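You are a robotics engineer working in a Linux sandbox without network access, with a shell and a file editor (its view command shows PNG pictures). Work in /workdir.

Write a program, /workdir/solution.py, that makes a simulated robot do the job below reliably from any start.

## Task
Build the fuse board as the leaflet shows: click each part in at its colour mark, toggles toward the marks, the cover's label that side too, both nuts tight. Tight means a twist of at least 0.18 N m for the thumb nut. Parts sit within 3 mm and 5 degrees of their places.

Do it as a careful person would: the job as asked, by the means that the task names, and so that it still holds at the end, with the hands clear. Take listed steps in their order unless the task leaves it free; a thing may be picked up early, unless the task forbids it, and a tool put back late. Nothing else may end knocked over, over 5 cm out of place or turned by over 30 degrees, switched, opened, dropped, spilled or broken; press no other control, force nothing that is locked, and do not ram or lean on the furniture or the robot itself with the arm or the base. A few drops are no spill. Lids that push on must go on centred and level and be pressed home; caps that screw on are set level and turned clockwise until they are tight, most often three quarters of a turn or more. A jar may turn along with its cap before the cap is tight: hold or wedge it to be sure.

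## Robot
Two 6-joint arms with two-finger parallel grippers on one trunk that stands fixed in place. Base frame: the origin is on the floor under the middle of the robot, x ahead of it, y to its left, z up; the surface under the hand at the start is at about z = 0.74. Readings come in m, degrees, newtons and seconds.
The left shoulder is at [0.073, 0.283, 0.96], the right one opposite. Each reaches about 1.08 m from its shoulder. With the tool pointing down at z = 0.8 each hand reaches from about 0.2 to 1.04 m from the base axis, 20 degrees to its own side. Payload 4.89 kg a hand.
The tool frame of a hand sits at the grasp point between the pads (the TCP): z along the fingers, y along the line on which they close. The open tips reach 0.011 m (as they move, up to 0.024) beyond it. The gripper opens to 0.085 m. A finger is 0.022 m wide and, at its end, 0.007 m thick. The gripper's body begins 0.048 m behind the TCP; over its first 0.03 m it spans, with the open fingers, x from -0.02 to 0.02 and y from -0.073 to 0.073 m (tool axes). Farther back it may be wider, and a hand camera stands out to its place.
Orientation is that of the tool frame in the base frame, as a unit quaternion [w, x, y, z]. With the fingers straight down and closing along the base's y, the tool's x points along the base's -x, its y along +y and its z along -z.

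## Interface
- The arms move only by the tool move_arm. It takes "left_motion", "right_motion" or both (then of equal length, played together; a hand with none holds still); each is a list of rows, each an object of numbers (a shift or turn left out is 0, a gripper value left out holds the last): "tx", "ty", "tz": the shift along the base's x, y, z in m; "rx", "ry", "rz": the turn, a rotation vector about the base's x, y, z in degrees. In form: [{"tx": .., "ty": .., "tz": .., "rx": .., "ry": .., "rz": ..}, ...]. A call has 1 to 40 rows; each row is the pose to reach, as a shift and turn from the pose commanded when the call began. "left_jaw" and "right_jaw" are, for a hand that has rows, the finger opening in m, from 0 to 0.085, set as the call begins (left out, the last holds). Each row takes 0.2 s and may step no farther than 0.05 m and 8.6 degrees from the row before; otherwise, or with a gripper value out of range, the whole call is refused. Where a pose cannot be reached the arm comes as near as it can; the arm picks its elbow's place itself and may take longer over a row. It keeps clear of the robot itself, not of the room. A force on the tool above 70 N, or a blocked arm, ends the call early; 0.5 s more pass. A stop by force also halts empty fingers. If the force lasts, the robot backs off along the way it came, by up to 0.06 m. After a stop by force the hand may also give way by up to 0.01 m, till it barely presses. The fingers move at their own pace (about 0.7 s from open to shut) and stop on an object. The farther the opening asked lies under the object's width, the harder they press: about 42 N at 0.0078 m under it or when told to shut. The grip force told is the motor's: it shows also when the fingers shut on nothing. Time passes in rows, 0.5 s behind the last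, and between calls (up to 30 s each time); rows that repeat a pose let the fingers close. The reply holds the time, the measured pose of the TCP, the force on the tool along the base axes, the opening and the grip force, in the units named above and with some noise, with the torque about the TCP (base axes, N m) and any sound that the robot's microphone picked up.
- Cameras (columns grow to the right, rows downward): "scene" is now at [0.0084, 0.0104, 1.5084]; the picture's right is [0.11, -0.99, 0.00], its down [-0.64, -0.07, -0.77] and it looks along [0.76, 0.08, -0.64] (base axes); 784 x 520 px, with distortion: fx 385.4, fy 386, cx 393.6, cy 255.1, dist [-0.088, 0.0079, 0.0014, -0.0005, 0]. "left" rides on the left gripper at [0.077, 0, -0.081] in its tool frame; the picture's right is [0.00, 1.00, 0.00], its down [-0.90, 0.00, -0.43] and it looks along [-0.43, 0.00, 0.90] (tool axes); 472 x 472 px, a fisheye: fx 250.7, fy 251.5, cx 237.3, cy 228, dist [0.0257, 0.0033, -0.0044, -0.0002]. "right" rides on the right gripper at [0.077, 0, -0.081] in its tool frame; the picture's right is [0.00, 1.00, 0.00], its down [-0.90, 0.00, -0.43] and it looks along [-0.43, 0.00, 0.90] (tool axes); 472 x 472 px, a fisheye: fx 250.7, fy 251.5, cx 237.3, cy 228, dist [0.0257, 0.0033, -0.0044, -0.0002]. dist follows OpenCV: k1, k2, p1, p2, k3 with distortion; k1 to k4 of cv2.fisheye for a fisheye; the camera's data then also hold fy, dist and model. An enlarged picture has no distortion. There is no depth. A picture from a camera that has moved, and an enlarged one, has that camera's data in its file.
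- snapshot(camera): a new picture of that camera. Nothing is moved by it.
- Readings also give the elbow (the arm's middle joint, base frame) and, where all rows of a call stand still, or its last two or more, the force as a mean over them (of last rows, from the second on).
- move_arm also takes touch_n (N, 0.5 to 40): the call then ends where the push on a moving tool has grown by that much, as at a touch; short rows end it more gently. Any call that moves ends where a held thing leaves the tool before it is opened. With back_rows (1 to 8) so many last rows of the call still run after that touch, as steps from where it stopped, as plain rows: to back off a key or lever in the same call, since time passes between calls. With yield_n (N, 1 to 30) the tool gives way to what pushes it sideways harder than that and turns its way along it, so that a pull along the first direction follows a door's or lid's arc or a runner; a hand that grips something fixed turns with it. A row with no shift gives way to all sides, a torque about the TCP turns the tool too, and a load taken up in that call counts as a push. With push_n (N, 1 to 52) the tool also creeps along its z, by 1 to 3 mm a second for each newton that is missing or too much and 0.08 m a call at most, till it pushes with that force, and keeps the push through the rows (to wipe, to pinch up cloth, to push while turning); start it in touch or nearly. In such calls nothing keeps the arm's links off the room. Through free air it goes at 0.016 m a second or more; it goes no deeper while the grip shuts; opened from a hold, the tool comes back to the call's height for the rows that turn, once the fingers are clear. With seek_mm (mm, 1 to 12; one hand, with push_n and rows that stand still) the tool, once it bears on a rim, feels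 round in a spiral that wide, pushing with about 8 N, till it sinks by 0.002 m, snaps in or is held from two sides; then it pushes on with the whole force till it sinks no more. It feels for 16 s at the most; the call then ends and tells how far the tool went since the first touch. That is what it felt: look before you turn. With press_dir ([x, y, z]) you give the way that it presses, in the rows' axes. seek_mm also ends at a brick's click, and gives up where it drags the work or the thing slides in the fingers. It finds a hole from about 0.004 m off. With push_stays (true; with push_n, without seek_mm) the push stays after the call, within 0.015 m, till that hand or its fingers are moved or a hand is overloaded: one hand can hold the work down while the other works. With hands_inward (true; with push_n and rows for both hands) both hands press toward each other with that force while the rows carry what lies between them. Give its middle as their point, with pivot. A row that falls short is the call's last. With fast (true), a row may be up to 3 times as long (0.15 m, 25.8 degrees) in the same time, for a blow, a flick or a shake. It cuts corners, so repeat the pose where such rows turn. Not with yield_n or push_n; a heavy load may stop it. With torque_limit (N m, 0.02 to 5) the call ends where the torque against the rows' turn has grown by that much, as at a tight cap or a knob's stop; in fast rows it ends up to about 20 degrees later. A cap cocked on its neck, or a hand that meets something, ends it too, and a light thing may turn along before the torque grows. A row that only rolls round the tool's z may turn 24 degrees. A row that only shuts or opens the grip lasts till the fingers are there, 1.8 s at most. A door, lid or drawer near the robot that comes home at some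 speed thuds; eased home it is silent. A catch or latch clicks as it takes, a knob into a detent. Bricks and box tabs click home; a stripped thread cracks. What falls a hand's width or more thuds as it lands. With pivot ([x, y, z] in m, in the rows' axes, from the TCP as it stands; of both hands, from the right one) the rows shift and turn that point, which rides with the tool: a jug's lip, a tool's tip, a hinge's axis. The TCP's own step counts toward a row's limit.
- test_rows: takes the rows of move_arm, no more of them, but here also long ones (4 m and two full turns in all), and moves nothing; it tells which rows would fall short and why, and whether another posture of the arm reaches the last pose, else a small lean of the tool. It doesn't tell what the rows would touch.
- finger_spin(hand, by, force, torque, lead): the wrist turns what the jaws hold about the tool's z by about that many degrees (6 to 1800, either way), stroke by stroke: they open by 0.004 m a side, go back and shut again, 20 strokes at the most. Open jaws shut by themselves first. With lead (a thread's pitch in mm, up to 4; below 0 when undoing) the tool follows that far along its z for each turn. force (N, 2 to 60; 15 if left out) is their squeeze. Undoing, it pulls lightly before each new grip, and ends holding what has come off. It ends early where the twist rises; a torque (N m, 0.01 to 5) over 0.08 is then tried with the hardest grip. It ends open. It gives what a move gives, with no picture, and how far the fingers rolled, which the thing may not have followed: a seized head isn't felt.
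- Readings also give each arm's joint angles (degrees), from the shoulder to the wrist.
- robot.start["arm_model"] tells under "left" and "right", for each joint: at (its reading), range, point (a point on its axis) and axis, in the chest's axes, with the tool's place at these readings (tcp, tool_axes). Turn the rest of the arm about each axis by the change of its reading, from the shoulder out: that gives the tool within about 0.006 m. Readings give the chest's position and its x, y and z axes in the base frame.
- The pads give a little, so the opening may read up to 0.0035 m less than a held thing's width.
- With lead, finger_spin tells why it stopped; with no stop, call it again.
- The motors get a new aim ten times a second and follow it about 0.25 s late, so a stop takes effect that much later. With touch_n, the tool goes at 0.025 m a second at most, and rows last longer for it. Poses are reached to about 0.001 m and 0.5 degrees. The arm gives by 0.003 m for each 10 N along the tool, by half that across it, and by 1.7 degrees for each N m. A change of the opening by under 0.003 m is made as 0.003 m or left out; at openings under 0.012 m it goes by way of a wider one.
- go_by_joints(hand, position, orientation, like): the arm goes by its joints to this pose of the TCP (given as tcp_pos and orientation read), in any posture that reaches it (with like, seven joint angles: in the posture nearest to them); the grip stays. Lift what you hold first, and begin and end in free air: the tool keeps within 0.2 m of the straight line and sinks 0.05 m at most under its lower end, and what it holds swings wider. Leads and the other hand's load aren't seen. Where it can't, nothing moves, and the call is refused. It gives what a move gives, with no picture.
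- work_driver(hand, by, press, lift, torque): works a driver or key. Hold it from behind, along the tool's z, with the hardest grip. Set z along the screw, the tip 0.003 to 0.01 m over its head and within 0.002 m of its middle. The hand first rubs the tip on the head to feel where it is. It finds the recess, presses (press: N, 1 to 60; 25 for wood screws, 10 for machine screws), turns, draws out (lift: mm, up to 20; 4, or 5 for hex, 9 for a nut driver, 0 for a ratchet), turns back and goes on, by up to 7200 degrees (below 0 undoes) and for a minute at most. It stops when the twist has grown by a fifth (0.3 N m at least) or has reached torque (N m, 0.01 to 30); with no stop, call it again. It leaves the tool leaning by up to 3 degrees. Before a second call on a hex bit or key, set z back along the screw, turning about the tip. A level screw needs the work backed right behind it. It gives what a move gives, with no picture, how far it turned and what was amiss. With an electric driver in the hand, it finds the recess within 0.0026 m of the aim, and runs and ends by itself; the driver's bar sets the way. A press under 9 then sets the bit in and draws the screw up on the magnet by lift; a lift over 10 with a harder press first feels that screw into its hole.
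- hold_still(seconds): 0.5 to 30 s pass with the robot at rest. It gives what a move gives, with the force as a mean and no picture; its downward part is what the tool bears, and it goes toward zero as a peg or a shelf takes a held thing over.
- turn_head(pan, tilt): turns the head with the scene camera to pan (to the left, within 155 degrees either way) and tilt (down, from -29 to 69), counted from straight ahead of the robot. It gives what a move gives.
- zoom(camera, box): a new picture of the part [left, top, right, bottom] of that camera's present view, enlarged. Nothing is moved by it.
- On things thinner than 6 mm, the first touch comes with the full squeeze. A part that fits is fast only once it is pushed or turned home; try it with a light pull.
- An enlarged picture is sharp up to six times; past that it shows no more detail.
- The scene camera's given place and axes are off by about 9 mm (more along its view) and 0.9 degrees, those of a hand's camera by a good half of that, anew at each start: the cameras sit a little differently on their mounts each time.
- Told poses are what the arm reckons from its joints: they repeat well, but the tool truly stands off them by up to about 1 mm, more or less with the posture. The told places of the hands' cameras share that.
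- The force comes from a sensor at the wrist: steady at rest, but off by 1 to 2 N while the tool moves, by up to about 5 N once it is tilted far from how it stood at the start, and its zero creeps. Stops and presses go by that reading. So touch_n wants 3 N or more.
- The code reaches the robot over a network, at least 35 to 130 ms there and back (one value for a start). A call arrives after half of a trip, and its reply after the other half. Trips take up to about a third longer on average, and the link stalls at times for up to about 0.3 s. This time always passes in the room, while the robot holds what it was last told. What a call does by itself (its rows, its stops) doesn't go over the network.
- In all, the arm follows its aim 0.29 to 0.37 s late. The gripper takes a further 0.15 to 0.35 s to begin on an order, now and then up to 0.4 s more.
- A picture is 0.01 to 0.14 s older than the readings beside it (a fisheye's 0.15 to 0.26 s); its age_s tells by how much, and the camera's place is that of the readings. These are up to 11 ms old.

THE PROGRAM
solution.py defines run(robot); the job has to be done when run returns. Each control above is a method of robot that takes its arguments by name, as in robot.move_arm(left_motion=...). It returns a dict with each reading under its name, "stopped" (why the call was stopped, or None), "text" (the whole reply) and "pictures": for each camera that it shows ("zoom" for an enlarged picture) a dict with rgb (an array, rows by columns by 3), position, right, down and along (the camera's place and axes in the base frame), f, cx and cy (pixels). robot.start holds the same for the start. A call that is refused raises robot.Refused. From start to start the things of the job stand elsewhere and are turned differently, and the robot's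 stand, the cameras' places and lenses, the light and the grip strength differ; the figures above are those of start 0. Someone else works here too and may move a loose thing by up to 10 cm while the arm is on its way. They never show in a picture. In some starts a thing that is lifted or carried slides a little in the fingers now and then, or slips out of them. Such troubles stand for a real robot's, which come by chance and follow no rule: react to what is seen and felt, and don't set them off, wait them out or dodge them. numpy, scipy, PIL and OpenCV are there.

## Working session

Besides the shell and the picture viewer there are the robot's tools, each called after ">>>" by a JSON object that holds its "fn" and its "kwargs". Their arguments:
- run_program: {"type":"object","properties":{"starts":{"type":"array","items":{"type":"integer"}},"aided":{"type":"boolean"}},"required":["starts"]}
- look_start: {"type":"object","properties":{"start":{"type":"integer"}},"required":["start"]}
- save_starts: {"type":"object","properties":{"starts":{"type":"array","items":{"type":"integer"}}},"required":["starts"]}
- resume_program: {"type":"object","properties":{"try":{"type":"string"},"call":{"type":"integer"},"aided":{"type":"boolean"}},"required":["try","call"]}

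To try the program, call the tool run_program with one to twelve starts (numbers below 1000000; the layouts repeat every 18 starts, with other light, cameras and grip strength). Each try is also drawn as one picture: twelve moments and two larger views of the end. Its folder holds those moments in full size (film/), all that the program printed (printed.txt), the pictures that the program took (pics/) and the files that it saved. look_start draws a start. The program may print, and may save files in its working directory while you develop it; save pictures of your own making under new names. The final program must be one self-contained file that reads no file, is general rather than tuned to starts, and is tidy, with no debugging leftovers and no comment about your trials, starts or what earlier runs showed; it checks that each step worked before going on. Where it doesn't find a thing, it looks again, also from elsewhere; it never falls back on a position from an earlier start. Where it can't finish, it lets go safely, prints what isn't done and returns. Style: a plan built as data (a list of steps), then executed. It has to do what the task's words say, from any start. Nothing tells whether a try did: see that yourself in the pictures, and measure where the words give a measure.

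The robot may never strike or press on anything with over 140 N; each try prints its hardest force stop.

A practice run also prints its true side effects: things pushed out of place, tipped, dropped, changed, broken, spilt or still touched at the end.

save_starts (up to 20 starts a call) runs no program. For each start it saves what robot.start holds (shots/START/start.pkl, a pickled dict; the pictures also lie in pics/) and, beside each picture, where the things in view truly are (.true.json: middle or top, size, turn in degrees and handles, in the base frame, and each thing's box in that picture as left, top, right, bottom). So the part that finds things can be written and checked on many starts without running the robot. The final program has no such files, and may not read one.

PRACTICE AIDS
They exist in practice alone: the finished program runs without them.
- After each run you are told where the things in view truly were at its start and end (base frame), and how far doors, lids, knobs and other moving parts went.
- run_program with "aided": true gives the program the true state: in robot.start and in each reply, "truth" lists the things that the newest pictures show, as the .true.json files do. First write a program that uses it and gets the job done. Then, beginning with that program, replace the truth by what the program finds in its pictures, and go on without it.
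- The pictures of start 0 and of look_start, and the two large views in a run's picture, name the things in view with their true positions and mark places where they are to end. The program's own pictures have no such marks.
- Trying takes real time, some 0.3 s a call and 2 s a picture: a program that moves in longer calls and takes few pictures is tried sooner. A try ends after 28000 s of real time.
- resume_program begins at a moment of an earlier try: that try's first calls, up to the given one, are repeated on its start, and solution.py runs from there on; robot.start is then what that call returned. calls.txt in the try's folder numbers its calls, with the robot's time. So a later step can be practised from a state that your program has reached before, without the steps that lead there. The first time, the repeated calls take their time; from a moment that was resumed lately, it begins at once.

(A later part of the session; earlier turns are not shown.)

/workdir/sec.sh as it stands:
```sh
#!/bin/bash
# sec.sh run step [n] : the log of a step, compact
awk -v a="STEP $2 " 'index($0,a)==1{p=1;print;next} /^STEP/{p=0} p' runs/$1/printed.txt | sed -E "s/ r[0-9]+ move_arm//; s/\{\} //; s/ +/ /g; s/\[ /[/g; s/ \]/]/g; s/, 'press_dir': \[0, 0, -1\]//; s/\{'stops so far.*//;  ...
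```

```bash
cd /workdir && ls src && wc -l src/* && cat src/80_job.py
```

```text
10_geom.py
20_shape.py
25_parts.py
30_vision.py
40_arm.py
45_rig.py
50_survey.py
55_askew.py
60_grips.py
70_bench.py
80_job.py
   180 src/10_geom.py
   107 src/20_shape.py
   124 src/25_parts.py
   328 src/30_vision.py
    87 src/40_arm.py
   150 src/45_rig.py
   217 src/50_survey.py
   125 src/55_askew.py
   184 src/60_grips.py
   285 src/70_bench.py
   354 src/80_job.py
  2141 total


# ---------------------------------------------------------------- the job

TOUCH = 5                   # N: a hand that feels this much on its way down has met something
LIGHT_PULL = 6              # N
HARDEST_PUSH = 52           # N
NUT_SNUG = 0.28             # N m: a nut that takes this twist is home
NUT_TIGHT = 0.45            # N m: the last turn, well over the 0.18 that counts as tight
NUT_PITCH = 1.0             # mm
NUT_ON_STUD = 0.0095        # a nut that is no higher than this over its seat has the stud in it
IN_SEAT = np.array([0.002, 0.002, 0.002, 0.02, 0.02, 0.02])
SQUEEZES = (0, 0.0012, 0.0025, 0.004)
ATTEMPTS = 10

# A part in the hand: its pose in the tool's frame, and the opening of the jaws on it.
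Load = namedtuple("Load", "hand kind T opening")


class Job:
    def __init__(self, robot, plan):
        self.rig = Rig(robot)
        self.bench = Bench(self.rig, [step.kind for step in plan])
        self.load = self.carry = None

    def prepare(self):
        for pan, tilt in ((0, 45), (8, 40), (-8, 50), (0, 36)):
            try:
                return self.bench.learn(pan, tilt)
            except Setback as setback:
                print(f"looking round: {setback}")
        raise GiveUp("the bench could not be made out")

    def perform(self, step):
        """Fit one part. After a setback, look at the bench afresh and begin again."""
        self.bench.mishaps, self.bench.doubtful, self.rig.signs = [], [], ""
        for attempt in range(ATTEMPTS):
            self.carry = None
            try:
                if attempt:
                    self.recover(step)
                    if self.fitted_after_all(step):
                        return
                for _ in range(6):
                    self.take(step)
                    if self.carry.final:
                        return step.fasten(self, step, inv(self.bench.board["scene"]) @ self.carry.target)
                    self.set_down(self.carry.target)
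            except Setback as setback:
                print(f"{step.kind.name}: {setback}")
                if self.carry:
                    self.bench.mishaps.append(self.carry)
                    self.bench.doubtful += [] if self.load else [apply(self.carry.source, step.kind.shape.middle)]
        raise GiveUp(f"the {step.kind.name} could not be fitted")

    def recover(self, step):
        self.empty_hands(step)
        self.bench.find_board_again()
        self.bench.survey()

    def empty_hands(self, step):
        if self.load and self.lost_load():
            self.release()
        if self.load:
            self.put_away(step)
        for hand in HANDS:
            self.bench.rise(hand)

    def fitted_after_all(self, step):
        """Whether a part that was taken for loose lies in its seat, after the sign that it is fast."""
        bench = self.bench
        for thing in bench.loose:
            if thing.kind is step.kind and step.sign in self.rig.signs:
                if in_place(step.kind, thing.T, bench.board["scene"] @ step.seat):
                    bench.loose.remove(thing)
                    bench.note_fitted(step.kind, step.seat)
                    return True
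        return False

    def finish(self, step):
        """Leave the hands empty and clear of everything."""
        for _ in range(3):
            try:
                if self.bench.table:
                    self.empty_hands(step)
                for hand in HANDS:
                    self.bench.park(hand)
                return
            except Setback as setback:
                print(f"clearing the hands: {setback}")

    # ------------------------------------------------------------ taking and carrying

    def choose(self, step):
        """A loose part for the step, and the next carry for it. What lies askew comes first, then what is upright."""
        things = [thing for thing in self.bench.loose if thing.kind is step.kind]
        things.sort(key=lambda thing: (not thing.askew, -round(thing.T[2, 2])))
        for thing, squeeze in itertools.product(things, SQUEEZES):
            carry = Planner(self.bench, step, thing, squeeze=squeeze).next_carry(thing)
            if carry:
                return thing, carry
        raise Setback("none in sight that can be gripped")

    def take(self, step):
        """Pick up a part for the step, as the next carry says."""
        rig, bench = self.rig, self.bench
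        for _ in range(4):
            thing, carry = self.choose(step)
            self.carry, hand, expected = carry, carry.hand, thing.T
            bench.travel(hand, bench.approach(hand, carry.source @ carry.grip), **{hand + "_jaw": float(carry.opening)})
            bench.examine(hand, thing)
            distance, angle = min((apart(expected, thing.T @ alike) for alike in step.kind.alike), key=lambda d: d[1])
            if distance < 0.004 and (angle < 4 or step.kind is NUT):
                break
        else:
            raise Setback("it looks different each time")
        source = min((thing.T @ alike for alike in step.kind.alike), key=lambda T: apart(T, carry.source)[1])
        tool = source @ carry.grip
        rig.move(hand, [bench.approach(hand, tool), shift(*0.03 * way_out(tool)) @ tool], within=0.001, touch_n=TOUCH)
        if rig.follow(hand, [tool], touch_n=TOUCH):
            rig.follow(hand, [shift(*MM * way_out(tool)) @ rig.tool(hand)])
        if apart(rig.tool(hand), tool)[0] > 0.005:
            raise Setback("the fingers do not get down to it")
        rig.set_jaws(hand, carry.width - 0.012)
        if not -0.0045 < rig.opening(hand) - carry.width < 0.002:
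            rig.set_jaws(hand, carry.opening)
            raise Setback("the fingers did not close on it")
        bench.loose.remove(thing)
        offset = (inv(rig.tool(hand)) @ tool)[:3, 3] * (1, 0, 1)
        self.load = Load(hand, step.kind, shift(*offset) @ inv(carry.grip), rig.opening(hand))
        if not (thing.askew and self.is_stuck()):
            bench.rise(hand, self.load_boxes())
        elif not (carry.final and self.at_seat(step.seat)):
            self.release()
            raise Setback("it does not come free")

    def is_stuck(self):
        """Try the part in the fingers with a light pull."""
        hand = self.load.hand
        return bool(self.rig.follow(hand, [raised(self.rig.tool(hand), 0.03)], step=0.004, touch_n=LIGHT_PULL))

    def load_boxes(self):
        return self.load.kind.shape.solid.at(self.load.T)

    def lost_load(self):
        return self.rig.opening(self.load.hand) < self.load.opening - 0.005

    def look_at_load(self):
        """Measure how the part lies in the fingers; it may have slid."""
        rig, (hand, kind, held, _) = self.rig, self.load
        view = rig.look(hand, kind.shape.hull.grown(0.015).at(rig.tool(hand) @ held).corners(), 0.0004)
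        view, tool = view.behind(self.bench.blinds(camera=hand)), view.told @ inv(rig.perch[hand])
        found = None if self.lost_load() else find_in_fingers(kind.shape, tool, held, view)
        if found is None:
            raise Setback("it is not in the fingers as it was")
        self.load = self.load._replace(T=found)

    def tool_for(self, target):
        return target @ inv(self.load.T)

    def hover(self, target):
        """Carry the part over a pose."""
        bench, hand = self.bench, self.load.hand
        bench.travel(hand, bench.over(hand, self.tool_for(target), self.load_boxes()), self.load_boxes())
        self.look_at_load()

    def check_room(self, target):
        """Make sure that the hand, as it now holds the part, can come down to the target and open there."""
        bench, hand, tool = self.bench, self.load.hand, self.tool_for(target)
        fingers = Boxes.join(gripper_boxes(min(self.load.opening + room, WIDEST)).at(tool) for room in (0, JAW_ROOM))
        free = fingers.grown(-MM).clears(bench.blinds(camera=hand), CRUISE * Z)
        if not free or fingers.lowest() < bench.board[hand][2, 3] or self.rig.arms[hand].joints(tool) is None:
            raise Setback("it has slid too far in the fingers")

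    def lower(self, target):
        """Take the part straight down to a pose, from over it."""
        hand, tool = self.load.hand, self.tool_for(target)
        self.rig.move(hand, [self.bench.over(hand, tool, self.load_boxes()), tool], touch_n=TOUCH, rest=2)

    def release(self):
        hand = self.load.hand
        self.rig.set_jaws(hand, self.load.opening + JAW_ROOM)
        self.load = None
        self.bench.rise(hand)

    def set_down(self, target):
        rig, bench, hand = self.rig, self.bench, self.load.hand
        target = raised(target, bench.board[hand][2, 3] - bench.table.z)
        self.hover(target)
        self.check_room(target)
        self.lower(raised(target, 0.004))
        rig.follow(hand, [raised(self.tool_for(target), -0.002)], step=0.001, touch_n=3)
        bench.loose.append(Thing(self.load.kind, target))
        self.release()

    def put_away(self, step):
        """Set the part down on a free spot of the table: squarely, or else just as it hangs in the fingers."""
        rig, bench, (hand, kind, held, opening) = self.rig, self.bench, self.load
        bench.rise(hand, self.load_boxes())
        planner = Planner(bench, step, grips=[Grip(inv(held), opening, np.zeros((1, 3)), kind.shape.middle[None], 0)])
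        cost, turned, stop = min(((*(v[0] for v in stop.costs(hand, 0)), stop) for stop in planner.stops),
                                 key=lambda option: option[0], default=(np.inf, 0, None))
        try:
            if np.isfinite(cost):
                return self.set_down(stop.T @ kind.alike[turned])
        except Setback:
            if self.lost_load():
                return self.release()
            bench.rise(hand, self.load_boxes())
        tool = rig.tool(hand)
        for spot in bench.free_spots(kind.shape.radius + 0.03, bench.obstacles()):
            there = shift(*(spot - apply(tool @ held, kind.shape.middle))[:2]) @ tool
            if bench.can_be_at(hand, there):
                bench.travel(hand, there, self.load_boxes())
                break
        rig.follow(hand, [raised(rig.tool(hand), bench.table.z - rig.tool(hand)[2, 3])], step=0.004, touch_n=TOUCH)
        self.release()

    # ------------------------------------------------------------ fitting; `seat` is a pose in the board's frame

    def at_seat(self, seat):
        hand, kind, held, _ = self.load
        return in_place(kind, self.rig.tool(hand) @ held, self.bench.board[hand] @ seat, AT_SEAT)

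    def bring(self, step, seat, gap):
        """Bring the part to a gap over its seat, coming down a little aside of its neighbour."""
        if self.at_seat(seat):
            return
        bench, hand = self.bench, self.load.hand
        beside = shift(step.aside, 0, gap) @ seat
        for _ in range(3):
            self.hover(bench.board[hand] @ beside)
            if bench.examine_board(hand, bench.assembly, self.load_boxes()) < 0.004:
                break
        self.check_room(bench.board[hand] @ seat)
        self.lower(bench.board[hand] @ beside)
        self.look_at_load()
        self.check_room(bench.board[hand] @ seat)
        self.rig.move(hand, [self.tool_for(bench.board[hand] @ raised(seat, gap))], within=0.0008, rest=2)

    def height_over(self, seat):
        hand = self.load.hand
        return (inv(self.bench.board[hand] @ seat) @ self.rig.tool(hand) @ self.load.T)[2, 3]

    def click_in(self, step, seat):
        rig, hand = self.rig, self.load.hand
        for _ in range(2):
            stuck = self.at_seat(seat)
            self.bring(step, seat, 0.008)
            rig.signs = ""
            for _ in range(16):
                stopped = rig.follow(hand, [raised(rig.tool(hand), -0.004)], step=0.0011)
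                if stopped or step.sign in rig.signs or rig.force(hand)[2] > HARDEST_PUSH or self.height_over(seat) < -0.006:
                    break
            if stuck and rig.force(hand)[2] > HARDEST_PUSH:
                rig.signs += step.sign      # it held against a pull and goes no deeper: it was home already
            rig.press(hand, 2)
            if step.sign in rig.signs or self.is_stuck():
                self.release()
                return self.inspect(hand, step, seat)
            self.bench.rise(hand, self.load_boxes())
        raise Setback("it does not click")

    def lay_on(self, step, seat):
        rig, hand = self.rig, self.load.hand
        self.bring(step, seat, 0.028)
        rig.follow(hand, [raised(rig.tool(hand), -0.031)], step=0.002, touch_n=TOUCH)
        rig.press(hand, 10)
        if self.height_over(seat) > 0.002:
            rig.press(hand, 8, seek_mm=3)
            rig.press(hand, 10)
        rig.press(hand, 2)
        if self.height_over(seat) > 0.003:
            raise Setback("it does not go down")
        self.release()
        self.inspect(hand, step, seat)

    def screw_on(self, step, seat):
        rig, hand = self.rig, self.load.hand
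        self.bring(step, seat, 0.017)
        rig.follow(hand, [raised(rig.tool(hand), -0.014)], step=0.001, touch_n=TOUCH - 1)
        if self.height_over(seat) > NUT_ON_STUD:
            rig.press(hand, 6, seek_mm=3)
        if self.height_over(seat) > NUT_ON_STUD:
            raise Setback("it does not go onto its stud")
        to_go = 360 * self.height_over(seat) / MM / NUT_PITCH
        self.square_up(seat)
        for _ in range(6):
            rig.signs = ""
            to_go -= rig.call("finger_spin", hand=hand, by=1800, torque=NUT_SNUG, lead=NUT_PITCH)["fingers rolled"]
            self.load = None
            if step.sign in rig.signs and to_go < 900:
                rig.call("finger_spin", hand=hand, by=90, torque=NUT_TIGHT, lead=NUT_PITCH)
                break
        self.bench.rise(hand)
        self.inspect(hand, step, seat)

    def square_up(self, seat):
        """Bring the tool onto the axis of the nut that it holds on a stud."""
        rig, hand = self.rig, self.load.hand
        nut = pose((rig.tool(hand) @ self.load.T)[:3, 3], (self.bench.board[hand] @ seat)[:3, :3])
        tool = nut @ pose(self.carry.grip[:3, 3] * Z, self.carry.grip[:3, :3])
        if np.greater(apart(tool, rig.tool(hand)), (0.0015, 2)).any():
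            rig.set_jaws(hand, self.load.opening + JAW_ROOM)
            self.load = None
            rig.move(hand, [tool], within=0.0008, step=0.002, rest=2)

    def inspect(self, hand, step, seat):
        """Check that the part is fast and, as far as can be seen, in its place; the board may have been pushed along."""
        bench, shape = self.bench, step.kind.shape
        if step.sign not in self.rig.signs:
            raise Setback("there is no sign that it is fast")
        for _ in range(2):
            T = bench.board[hand] @ seat
            view = self.rig.look(hand, shape.hull.grown(0.008).at(T).corners(), 0.0004).behind(bench.board_boxes(hand))
            found = fit(shape, T, [view], (3, 1.8, 1.2, 0.8), IN_SEAT)
            if found.count < 30 or (found.support > 0.4 and in_place(step.kind, found.T, T)):
                return bench.note_fitted(step.kind, seat)
            bench.examine_board(hand, bench.assembly.holding(shape, seat))
        raise Setback("it does not sit in its place")


# ---------------------------------------------------------------- the plan, in the leaflet's order

# A part of some kind is fastened at a seat in the board's frame, until the robot reports the `sign`. There the
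# tool leans by `steepest` degrees at the most, and the part comes down so far `aside` along the rail.
Step = namedtuple("Step", "kind fasten sign seat steepest aside")


def at(x, y, z):
    return shift(x * MM, y * MM, z * MM)


BARS = {BLUE: NEUTRAL_BAR, GREEN: EARTH_BAR}
BREAKERS = {RED: MAIN_SWITCH, BLUE: TRIP_SWITCH, YELLOW: YELLOW_BREAKER, BLACK: BLACK_BREAKER, GREEN: GREEN_BREAKER}
PLAN = (
    [Step(BARS[colour], Job.click_in, "snap", at(x, POCKET_Y, FLOOR), 25, 0) for x, colour in POCKET_MARKS]
    + [Step(BREAKERS[colour], Job.click_in, "snap", at(x, 0, RAIL_TOP - NOTCH), 25, 0.002) for x, _, colour in RAIL_MARKS]
    + [Step(END_STOP, Job.click_in, "snap", at(x, 0, RAIL_TOP - NOTCH), 25, 0.0015 * np.sign(x)) for x in STOP_MARKS]
    + [Step(COVER, Job.lay_on, "", at(0, 0, COVER_SEAT), 20, 0)]
    + [Step(NUT, Job.screw_on, "torque asked for", at(x, 0, COVER_SEAT + COVER_TOP), 0, 0) for x in (-STUD_X, STUD_X)]
)


def run(robot):
    job, steps = Job(robot, PLAN), list(PLAN)
    try:
        job.prepare()
        while steps:
            job.perform(steps[0])
            print(f"fitted: {steps.pop(0).kind.name}")
    except Exception as trouble:
        print(f"stopped: {trouble!r}\nnot done: {', '.join(step.kind.name for step in steps)}")
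    job.finish((steps or PLAN)[0])
```

```bash
cd /workdir && cat src/50_survey.py
```

```text
# ---------------------------------------------------------------- what stands on the table

def guess_white(view):
    rgb = view.rgb.reshape(-1, 3)
    dimmest = rgb.min(1)
    return np.median(rgb[dimmest >= np.percentile(dimmest, 98.5)], 0)


def board_white(view, board):
    """The colour of the board's floor round its marks."""
    xs = np.arange(-90, 91, 3) * MM
    floor = np.stack(np.broadcast_arrays(xs[None], np.array([[-38], [-34], [-61]]) * MM, FLOOR * MM), 2)
    rgb = (view.sample(view.project(apply(board, floor))) * view.camera.white).reshape(-1, 3)
    return np.median(rgb[rgb.sum(1) >= np.percentile(rgb.sum(1), 60)], 0)


class Table:
    """The table's top (a frame in its middle, x away from the robot) and the room round it.

    `backdrop` is so much of the leaflet as can be left out of a picture without losing a part at its foot.
    """

    LEAFLET_WIDTH, LEAFLET_LENGTH, LEAFLET_LEAN = 418, 300, 28

    def __init__(self, view, z):
        patches = Plan(view, (0.1, -1.3), (1.7, 1.3), z, 0.004).blobs(TABLE, 0.2)
        if not patches:
            raise Setback("no table in sight")
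        corners = cv2.boxPoints(cv2.minAreaRect(np.float32(patches[0][:, :2])))
        self.T = shift(*corners.mean(0), z) @ turn(Z, (heading(corners[1] - corners[0]) + 45) % 90 - 45)
        self.z, self.half = z, abs(apply(inv(self.T), patches[0])[:, :2]).max(0)
        x, y = self.half / MM
        walls = Boxes.from_mm([(x, x + 300, -y - 300, y + 300, -700, 1500), (-x, x, -y - 400, -y - 120, -700, 1500),
                               (-x, x, y + 120, y + 400, -700, 1500)])
        self.top = Boxes.from_mm([(5 - x, x - 5, 5 - y, y - 5, -40, 0)]).at(self.T)
        sheet, w = self._leaflet(view), self.LEAFLET_WIDTH / 2
        self.leaflet, self.backdrop = (Boxes.from_mm([(6, 100, -w, w, low, self.LEAFLET_LENGTH)]).at(sheet) for low in (0, 45))
        self.room = Boxes.join([walls.at(self.T), self.leaflet])

    def _leaflet(self, view):
        """The leaflet's frame, found by the outline that has the table's colour outside it and nowhere inside."""
        w, lean = self.LEAFLET_WIDTH / 2, turn(Y, self.LEAFLET_LEAN)
        is_table = colour_labels(view.rgb / view.camera.white) == TABLE

        def outline(by):
            foot = [(0, y, -by) for y in np.linspace(10 - w, w - 10, 20)]
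            sides = [(0, sign * (w + by), up) for sign in (-1, 1) for up in np.linspace(10, 90, 8)]
            return apply(lean, np.array(foot + sides) * MM)

        def count(points, places):
            pixels = np.clip(view.project(apply(self.T, points + places[:, None])).round(), 0, view.size - 1).astype(int)
            return is_table[pixels[..., 1], pixels[..., 0]].sum(1)

        centre, middle, score = np.array([self.half[0] / 2, 0, 0]), 0, 0
        for step, reach, angles in ((12 * MM, (16, 40), range(-20, 21, 4)), (2 * MM, (8, 8), range(-3, 4))):
            places = centre + step * np.array([(i, j, 0) for i in range(-reach[0], reach[0] + 1)
                                               for j in range(-reach[1], reach[1] + 1)])
            band, angles = 1.5 * step / MM + 3, middle + np.array(angles)
            scores = np.array([count(apply(turn(Z, a), outline(band)), places)
                               - 3 * count(apply(turn(Z, a), outline(-band)), places) for a in angles])
            score = scores.max()
            rows, columns = np.nonzero(scores == score)
            middle, centre = np.median(angles[rows]), np.median(places[columns], 0)
        if score < 12:
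            raise Setback("no leaflet in sight")
        return self.T @ shift(*centre) @ turn(Z, middle) @ lean

    def inset(self, points):
        """How far inside the table's edges points lie."""
        return (self.half - abs(apply(inv(self.T), points)[..., :2])).min(-1)

    def corners(self):
        return apply(self.T, [(a * self.half[0], b * self.half[1], 0) for a in (-1, 1) for b in (-1, 1)])

    def plan(self, view, above):
        corners = self.corners()
        plan = Plan(view, corners.min(0), corners.max(0), self.z + above, 0.0015)
        plan.labels[self.inset(plan.points) < 0.004] = HIDDEN
        return plan


def find_board(view, table):
    """The board's pose, from its red mark and the rest of its colours."""
    best = None
    bare = copy.copy(view)
    bare.blinds = table.leaflet
    for blob in table.plan(bare, FLOOR * MM).blobs(RED, 150e-6):
        red = np.r_[blob.mean(0)[:2], table.z]
        marks = np.array([(x + d * w / 3, -51, FLOOR) for x, w, _ in RAIL_MARKS for d in (-1, 0, 1)]) * MM
        poses = [shift(*red) @ turn(Z, a) @ shift(-marks[1, 0], -marks[1, 1]) for a in range(0, 360, 2)]
        seen = view.labels(np.array([apply(T, marks) for T in poses]))
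        hits = (LIKENESS[np.repeat([colour for _, _, colour in RAIL_MARKS], 3), seen] > 0.5).sum(1)
        if hits.max() >= 15:
            T = poses[int(np.median(np.nonzero(hits == hits.max())[0]))]
            found = fit(BOARD, T, [view], (6, 4, 3, 2, 1.5), ON_TABLE * (1, 1, 20, 3, 3, 1))
            if best is None or found.support > best.support:
                best = found
    if best is None or best.support < 0.4:
        raise Setback("no board in sight")
    return best.T


class Thing:
    """A part of some kind at the pose T; `askew` if it does not simply rest on the table."""

    def __init__(self, kind, T, askew=False):
        self.kind, self.T, self.askew = kind, T, askew

    @property
    def middle(self):
        return apply(self.T, self.kind.shape.middle)

    @property
    def boxes(self):
        return (self.kind.shape.hull if self.kind is COVER else self.kind.shape.solid).at(self.T)


Sighting = namedtuple("Sighting", "score thing")


def tells(kind, labels):
    """Whether the labels seen where a part should show its telling colour are of that colour, and of none unlike it."""
    others = np.isin(labels, [colour for colour in (RED, GREEN, BLUE) if LIKENESS[kind.colour, colour] < 0])
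    return len(labels) >= 30 and (LIKENESS[kind.colour, labels] > 0.5).mean() > 0.3 and others.mean() < 0.08


def judge(kind, guess, views, spans, loose=ON_TABLE, least=0.45):
    """Fit a part near a guess, read either way round; it scores up to 1 by its edges and colours."""
    best = Sighting(0, Thing(kind, guess))
    for reading in kind.readings:
        found = fit(kind.shape, guess @ reading, views, spans, loose)
        match, shown, labels = colour_match(kind.shape, found.T, *views)
        score = (found.support + match) / 2
        if found.count >= 20 * len(views) and min(found.support, match, shown) > least and tells(kind, labels[kind.colour]):
            best = max(best, Sighting(score, Thing(kind, found.T)), key=lambda s: s.score)
    return best


def sightings_at(blob, kind, view, table):
    """What a patch of a part's telling colour may be: that part in its two likeliest rests."""
    place, margin = np.r_[blob.mean(0)[:2], table.z], 0.7 * kind.shape.radius + np.ptp(blob, axis=0).max() / 4
    spots = sorted((spot(kind.shape, turned_about([rest], 15), view, place, margin) for rest in kind.rests),
                   key=lambda s: -s.match)
    spans = (12, 7, 4, 2.5, 1.5) if kind is COVER else (4, 2.5, 1.5)
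    return [judge(kind, spot_finely(kind.shape, s.T, view, table.z).T, [view], spans)
            for s in spots[:3] if s.match > max(0.3, spots[0].match - 0.2)]


def find_parts(view, table, wanted, within, doubtful, least_score):
    """Look on the table for parts of the wanted kinds (a list, with repeats).

    What is known already belongs among the view's blinds. A part counts only `within` so far of the point
    under the camera and away from the `doubtful` points; a small one must lie wholly in the picture.
    """
    def promising(blob):
        least = 0.05 if kind is COVER else 0
        return least < np.ptp(blob, axis=0).max() < 6 * kind.shape.radius and np.hypot(*(blob.mean(0) - view.eye)[:2]) < within

    def credible(thing):
        alone = thing.boxes.grown(-3 * MM).clears(Boxes.join([view.blinds, table.leaflet]))
        doubted = any(np.linalg.norm(thing.middle - point) < 0.03 for point in doubtful)
        return alone and not doubted and table.inset(thing.middle) > -0.005

    wanted, found = list(wanted), []
    for kind in [kind for kind in KINDS if kind in wanted]:
        blobs = list(filter(promising, table.plan(view, 0.015).blobs(kind.colour, 100e-6)))
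        sightings = [s for blob in blobs[:12] for s in sightings_at(blob, kind, view, table)]
        for score, thing in sorted(sightings, key=lambda s: -s.score):
            if kind in wanted and score > least_score and credible(thing):
                view = view.behind(thing.boxes.grown(MM))
                if kind is COVER or HIDDEN not in view.labels(thing.boxes.grown(4 * MM).corners()[None]):
                    wanted.remove(kind)
                    found.append(thing)
    return found


def find_moved(shape, T, view):
    """Fit a large thing that stood on the table at T; unless that is convincing, try all round."""
    def refine(guess):
        return fit(shape, guess, [view], (3, 2, 1.2, 0.8), ON_BOARD)

    def best_round(centre, xs, ys, angles):
        guesses = [centre @ shift(x * MM, y * MM) @ turn(Z, a) for x, y, a in itertools.product(xs, ys, angles)]
        fits = sorted((fit(shape, guess, [view], (4, 3), ON_TABLE) for guess in guesses), key=lambda f: -f.support)
        return max((refine(f.T) for f in fits[:4]), key=lambda f: f.support)

    there = refine(T)
    if there.support > 0.68:
        return there
    elsewhere = best_round(T, (-5, 0, 5), (-5, 0, 5), (0,))
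    if elsewhere.support < 0.55:
        rough = spot(shape, turned_about([stance_of(shape, T, T[2, 3])], 6), view, T[:3, 3], 0.13).T
        rough = best_round(rough, range(-18, 19, 6), range(-12, 13, 6), (-4, 0, 4))
        elsewhere = max(elsewhere, best_round(rough.T, range(-20, 21, 5), (-5, 0, 5), (0,)), key=lambda f: f.support)
    return elsewhere if elsewhere.support > there.support + 0.1 and elsewhere.count > there.count / 2 else there


def find_in_fingers(shape, tool, held, view):
    """The pose of a part in the tool's frame, near `held` or slid between the pads; None if it is not there."""
    def refine(guess):
        found = fit(shape, tool @ guess, [view], (3, 1.8, 1.2, 0.8), IN_FINGERS, tool[:3, :3])
        return found.support + colour_match(shape, found.T, view).match, found

    score, found = refine(held)
    if found.count < 30:
        return held
    if found.support < 0.65:
        pads = shift(z=0.01)
        guesses = [shift(x, 0, z) @ pads @ turn(Y, angle) @ inv(pads) @ held for x in np.arange(-2, 3) * 0.005
                   for z in np.arange(-1, 4) * 0.005 for angle in (-40, -28, -18, -9, 0, 9, 18, 28, 40)]
        guesses.sort(key=lambda guess: -colour_match(shape, tool @ guess, view).match)
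        other, elsewhere = max(map(refine, guesses[:6]), key=lambda pair: pair[0])
        if other > score + 0.15:
            found = elsewhere
    return inv(tool) @ found.T if found.support > 0.4 else None
```

```bash
cd /workdir && cat t29.py; echo ------; cat t30.py; ls v/looks_*; echo -----; ./sec.sh 023_start68 14 | cut -c1-260 | head -80
```

```text
"""collect pairs of in-finger looks (hover, low) from logged runs"""
from dev import *
import re,glob,json,mosaic,sys
out=[]
for f in sorted(glob.glob('runs/0[12]*/printed.txt')):
    run=f.split('/')[1]
    if run[:3] not in('015','016','022','023'): continue
    L=open(f).read().split('\n'); P=mosaic.pics_of(run); step=None; after=False; hover=None; looks=[]
    for i,l in enumerate(L):
        if l.startswith('STEP'): step=int(l.split()[1]); after=False
        m=re.match(r'  #(\d+) t\S+ r\d+ move_arm (\w+)',l)
        if m: hand=m[2]
        if 'fit examine_board' in l: after=True
        if 'fit refine' in l and 'fit refine' not in L[i-1]:
            n=int(re.search(r'#(\d+)',l)[1])
            if after and 'touch_n' in L[i-1]: looks.append((step,hand,hover,n,l.strip()))
            else: hover=n
            after=False
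    cks=sorted(glob.glob(f'runs/{run}/ck*.pkl'))
    for step,hand,n1,n2,l in looks:
        if step>12: continue
        try: job=last_ckpt(run,n2)
        except Exception as e: print(run,e); continue
        later=[p for p in cks if int(p[-8:-4])>n2]
        b=job.bench; board=pickle.load(open(later[0],'rb'))[0].bench.board[hand] if later else b.board[hand]
        S=PLAN[step]; V=[]
        for n in (n1,n2):
            tiles=[]; k=n
            while k in P and 'zoom' in P[k] and len(tiles)<4:
                d=json.load(open(P[k][:-3]+'json')); d['rgb']=cv2.imread(P[k])[...,::-1]; tiles.insert(0,d); k-=1
            tool=told_camera_pose(tiles[0])@inv(job.rig.perch[hand])
            w=[.056,.045,.05][(step>2)+(step>10)]
            v=View(stitch(tiles),job.rig.cameras[hand],Boxes.join([gripper_boxes(w).at(tool),b.assembly.solid.at(board)]))
            V.append((tool,pack([v])[0]))
        held=inv(V[1][0])@board@shift(S.aside,0,.008)@S.seat
        out.append((run,step,n1,n2,held,V,l))
    print(run,len(looks),flush=True)
    pickle.dump(out,open(f'v/looks_{run}.pkl','wb')); out=[]
------
from dev import *
import glob,sys
rows=[]
for f in sorted(glob.glob('v/looks_*.pkl'))[int(sys.argv[1])::2]:
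    for run,step,n1,n2,held,V,l in pickle.load(open(f,'rb')):
        shape=PLAN[step].kind.shape; (t1,v1),(t2,v2)=V; unpack([v1,v2])
        f1=fit(shape,t1@held,[v1],(3,1.8,1.2,.8),IN_FINGERS,t1[:3,:3]); h=inv(t1)@f1.T
        free=fit(shape,t2@h,[v2],(3,1.8,1.2,.8),IN_FINGERS,t2[:3,:3])
        stay=fit(shape,t2@h,[v2],(.8,),IN_FINGERS/1000,t2[:3,:3])
        near=fit(shape,t2@h,[v2],(1.2,.8),IN_FINGERS,t2[:3,:3])
        d=dpose(t2@h,free.T); e=dpose(t2@h,near.T)
        rows.append((run,step,n2,f1.support,stay.support,near.support,free.support,stay.count,free.count,d,e,dpose(t1@held,f1.T)))
pickle.dump(rows,open(f'v/rows{sys.argv[1]}.pkl','wb'))
v/looks_015_start20.pkl
v/looks_015_start22.pkl
v/looks_015_start24.pkl
v/looks_015_start29.pkl
v/looks_015_start33.pkl
v/looks_015_start34.pkl
v/looks_016_start40.pkl
v/looks_016_start47.pkl
v/looks_016_start48.pkl
v/looks_016_start51.pkl
v/looks_016_start55.pkl
v/looks_016_start57.pkl
v/looks_022_start59.pkl
v/looks_022_start62.pkl
v/looks_022_start63.pkl
v/looks_022_start66.pkl
v/looks_022_start68.pkl
v/looks_022_start71.pkl
v/looks_023_start59.pkl
v/looks_023_start68.pkl
v/looks_023_start75.pkl
v/looks_023_start82.pkl
-----
STEP 14 thumb nut
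PLAN thumb nut 0.2s left cost1.3 w25 lean 0->0 tcp[0. 0. 27.4] from [0.652 0.277] to [0.722 0.179] up[0 0 1] F
 #1648 t2558.5 left n22 {left_jaw: 0.036} p[0.652 0.2764 0.8457] F[0.9 -1.6 -0.5] o0.036 
 #1650 t2561.4 left n3 {touch_n: 5} p[0.6524 0.2765 0.7974] F[0.8 -1.9 0.1] o0.036 
 #1651 t2563.6 left n2 {touch_n: 5} p[0.6525 0.2761 0.7673] F[0.8 -1.2 0.1] o0.036 
 #1652 t2564.9 left n1 {left_jaw: 0.013} p[0.6525 0.2761 0.7673] F[0.8 -1.1 0.4] o0.0255 
 #1653 t2566.4 left n4 p[0.6523 0.2759 0.8622] F[0.8 -1.7 -0.6] o0.0255 
 #1654 t2571.4 left n21 p[0.7205 0.1787 0.8627] F[0.4 -1.6 -0.1] o0.0255 
 fit refine #1655 d[0.45 -0.81 -0.01 0.02 0.66 -0.] sup0.82 n71 col[0.9 1.] f687
 fit examine_board #1659 d[0.87 -0.4 -0.91 -0.05 -0.01 0.23] sup0.74 n277 col[0.99 0.55] f701
 #1660 t2573.9 left n3 {touch_n: 5} p[0.7208 0.1778 0.8408] F[0.8 -1.3 0.5] o0.0255 
 fit refine #1661 d[-0.03 -0.03 -0.2 -0. 0.51 -0.] sup0.87 n69 col[0.89 0.99] f688
 #1662 t2575.3 left n3 p[0.7209 0.1792 0.8408] F[0.8 -1.9 0.3] o0.0255 
 #1663 t2576.6 left n1 {left_jaw: 0.0365} p[0.7209 0.1792 0.8407] F[1. -2. 0.3] o0.0363 
 #1664 t2577.6 left n1 p[0.7205 0.1792 0.8579] F[0.7 -1.8 -0.3] o0.0363 
thumb nut: INJECTED let go over seat
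 #1665 t2580.7 left n12 p[0.4501 0.3597 1.27] F[0.9 -1.6 0.] o0.0363 
 #1666 t2584.5 right n15 p[0.7162 0.0516 1.0398] F[0.2 0.5 -0.9] o0.0624 
 fit find_board_again #1672 d[-0.58 -0.12 1.05 0.05 -0.2 -0.15] sup0.52 n1142 col[0.92 1.] f641
HUNT #1724 thumb nut at [0.479 0.012 0.761] views4 guesses0.00 0.0s none
HUNT #1734 thumb nut at [0.725 0.181 0.807] views4 guesses0.89 4.1s FOUND thumb n [-1 -1 0][0 0 1][0.03 0. 1.]
 survey #1672-1734 missing [] askew [thumb nut]
PLAN thumb nut 0.1s left cost1.3 w25 lean 2->0 tcp[0. 0. 27.4] from [0.72 0.178] to [0.721 0.178] up[0 0 1] F
 #1735 t2667.3 left n10 {left_jaw: 0.036} p[0.7204 0.1782 0.8811] F[0.6 -1.7 0.2] o0.0363 
 fit examine #1736 d[0.07 0.15 -0.09 -0.03 0.18 0.] sup0.85 n72 col[0.85 1.] f815
 #1737 t2669.1 left n2 {touch_n: 5} p[0.7194 0.1775 0.8614] F[0.8 -1.4 0.5] o0.0363 
 #1738 t2671.2 left n2 {touch_n: 5} p[0.7201 0.1774 0.8314] F[0.7 -1.6 0.4] o0.0363 
 #1739 t2672.6 left n1 {left_jaw: 0.013} p[0.7206 0.1775 0.8316] F[3. -1.2 0.5] o0.0261 
 #1740 t2673.7 left n9 {touch_n: 6} p[0.7202 0.1775 0.8318] F[-0.6 -1.4 0.5] o0.0261 TOUCH@3
 #1741 t2675.2 left n16 {touch_n: 4} p[0.7201 0.1775 0.8316] F[0.3 -1.8 1.1] o0.0261 TOUCH@4
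 #1742 t2676.5 left n1 {left_jaw: 0.0371} p[0.7201 0.1775 0.8316] F[0.6 -1.8 0.4] o0.0369 
 #1743 t2678.8 left n22 p[0.72 0.1786 0.8313] F[0.8 -1.7 0.3] o0.0369 {left hand out of reach, approached as far as the arm can: row 8 (row 8: joint 6 at its end (1 is at
 #1744 t2679.8 left n15 p[0.7209 0.1805 0.8315] F[0.8 -2. 0.3] o0.0369 {left hand out of reach, approached as far as the arm can: row 1 (row 1: joint 6 at its end (1 is a
 #1745 t2680.7 left n15 p[0.7211 0.1816 0.8314] F[0.6 -1.7 0.1] o0.0369 {left hand out of reach, approached as far as the arm can: row 1 (row 1: joint 6 at its end (1 is 
thumb nut: the left hand did not arrive (out of reach)
 #1746 t2681.8 left n2 p[0.7208 0.1816 0.8581] F[0.6 -1.8 -0.2] o0.0369 
 #1747 t2687.6 left n25 p[0.4498 0.3595 1.2699] F[0.6 -1.6 -0.2] o0.0369 
 #1748 t2691.4 right n15 p[0.7157 0.0516 1.0397] F[0.4 0.8 -0.4] o0.0624 
 fit find_board_again #1754 d[-0.59 -0.38 1.26 0.1 -0.25 0.06] sup0.54 n1142 col[0.92 1.] f641
HUNT #1807 thumb nut at [0.724 0.181 0.807] views4 guesses0.91 4.1s FOUND thumb n [-1 -1 0][0 0 1][0.03 0. 1.]
 survey #1754-1807 missing [] askew [thumb nut]
PLAN thumb nut 0.1s left cost1.3 w25 lean 2->0 tcp[0. 0. 27.4] from [0.719 0.178] to [0.721 0.178] up[0 0 1] F
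 #1808 t2755.6 left n21 {left_jaw: 0.036} p[0.7099 0.1805 0.8973] F[0.4 -1.6 0.2] o0.0369 
 #1809 t2758.5 left n11 {left_jaw: 0.036} p[0.7186 0.177 0.881] F[0.7 -2. 0.1] o0.0369 
 fit examine #1810 d[-0.03 -0.24 0.12 0.08 0.04 -0.] sup1.00 n72 col[0.86 1.] f827
 #1811 t2760.4 left n2 {touch_n: 5} p[0.7192 0.178 0.8613] F[0.5 -1.9 0.3] o0.0369 
 #1812 t2762.5 left n2 {touch_n: 5} p[0.7204 0.1769 0.831] F[1. -1.3 0.2] o0.0369 
 #1813 t2764.0 left n1 {left_jaw: 0.013} p[0.7204 0.1776 0.8312] F[0.9 -1.4 -0.1] o0.0261 
 #1814 t2766.6 left n9 {touch_n: 6} p[0.72 0.1776 0.8611] F[0.6 -1.5 -0.2] o0.0261 
 #1815 t2768.3 left n5 p[0.7198 0.1772 0.8626] F[0.5 -1.9 -0.3] o0.0261 
 fit refine #1816 d[-0.91 -0.85 0.42 0.02 -0.15 0.] sup0.92 n71 col[0.91 1.] f689
 fit examine_board #1820 d[-0.01 -0.43 0.52 -0.02 0.01 0.] sup0.73 n211 col[0.98 0.57] f603
 #1821 t2770.8 left n3 {touch_n: 5} p[0.7206 0.1773 0.8413] F[0.7 -1.5 0.1] o0.0261 
 fit refine #1822 d[0.04 -0.02 -0.07 -0. 0.07 -0.] sup0.94 n71 col[0.89 1.] f679
 #1823 t2772.2 left n3 p[0.7205 0.1773 0.8403] F[0.7 -1.8 0.7] o0.0261 
 #1824 t2774.3 left n16 {touch_n: 4} p[0.7205 0.1779 0.8372] F[0.6 -1.3 0.1] o0.0261 TOUCH@8
 #1825 t2778.3 left n9 {push_n: 6, seek_mm: 3} p[0.7203 0.1782 0.831] F[1.7 -1.7 0.3] o0.0261 stopped in row 9 (left hand): it sank and bears again, or is held from two s
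 #1826 t2779.6 left n1 {left_jaw: 0.0371} p[0.7202 0.1782 0.831] F[1.2 -1.7 -0.1] o0.0375 
 #1827 t2780.9 left n3 p[0.7189 0.179 0.831] F[0.8 -1.8 -0.2] o0.0375 
 #1828 t2847.4 r3501 finger_spin left n0 {hand: left, by: 1800, torque: 0.28, lead: 1.0} p[0.7197 0.1787 0.8296] F[0.8 -2. -0.2] o0.0384 
 #1829 t2912.4 r3602 finger_spin left n0 {hand: left, by: 1800, torque: 0.28, lead: 1.0} p[0.7191 0.1789 0.8282] F[1.3 -2.2 0.] o0.0384 
 #1830 t2949.4 r3662 finger_spin left n0 {hand: left, by: 1800, torque: 0.28, lead: 1.0} p[0.719 0.1791 0.8277] F[1.2 -1.6 -0.4] o0.0384 the twist at the wrist rose to th
 #1831 t2963.2 r3689 finger_spin left n0 {hand: left, by: 90, torque: 0.45, lead: 1.0} p[0.7191 0.1791 0.8277] F[0.8 -1.3 -0.6] o0.0384 the twist at the wrist rose to the
 #1832 t2964.3 left n2 p[0.7193 0.1793 0.858] F[1.1 -1.8 -0.5] o0.0384 
 fit inspect #1833 d[0.03 0.52 -0.31 -0.12 0.27 -0.] sup0.99 n72 col[0.9 1.] f969
CKPT 1833 done 14 rss 391
```

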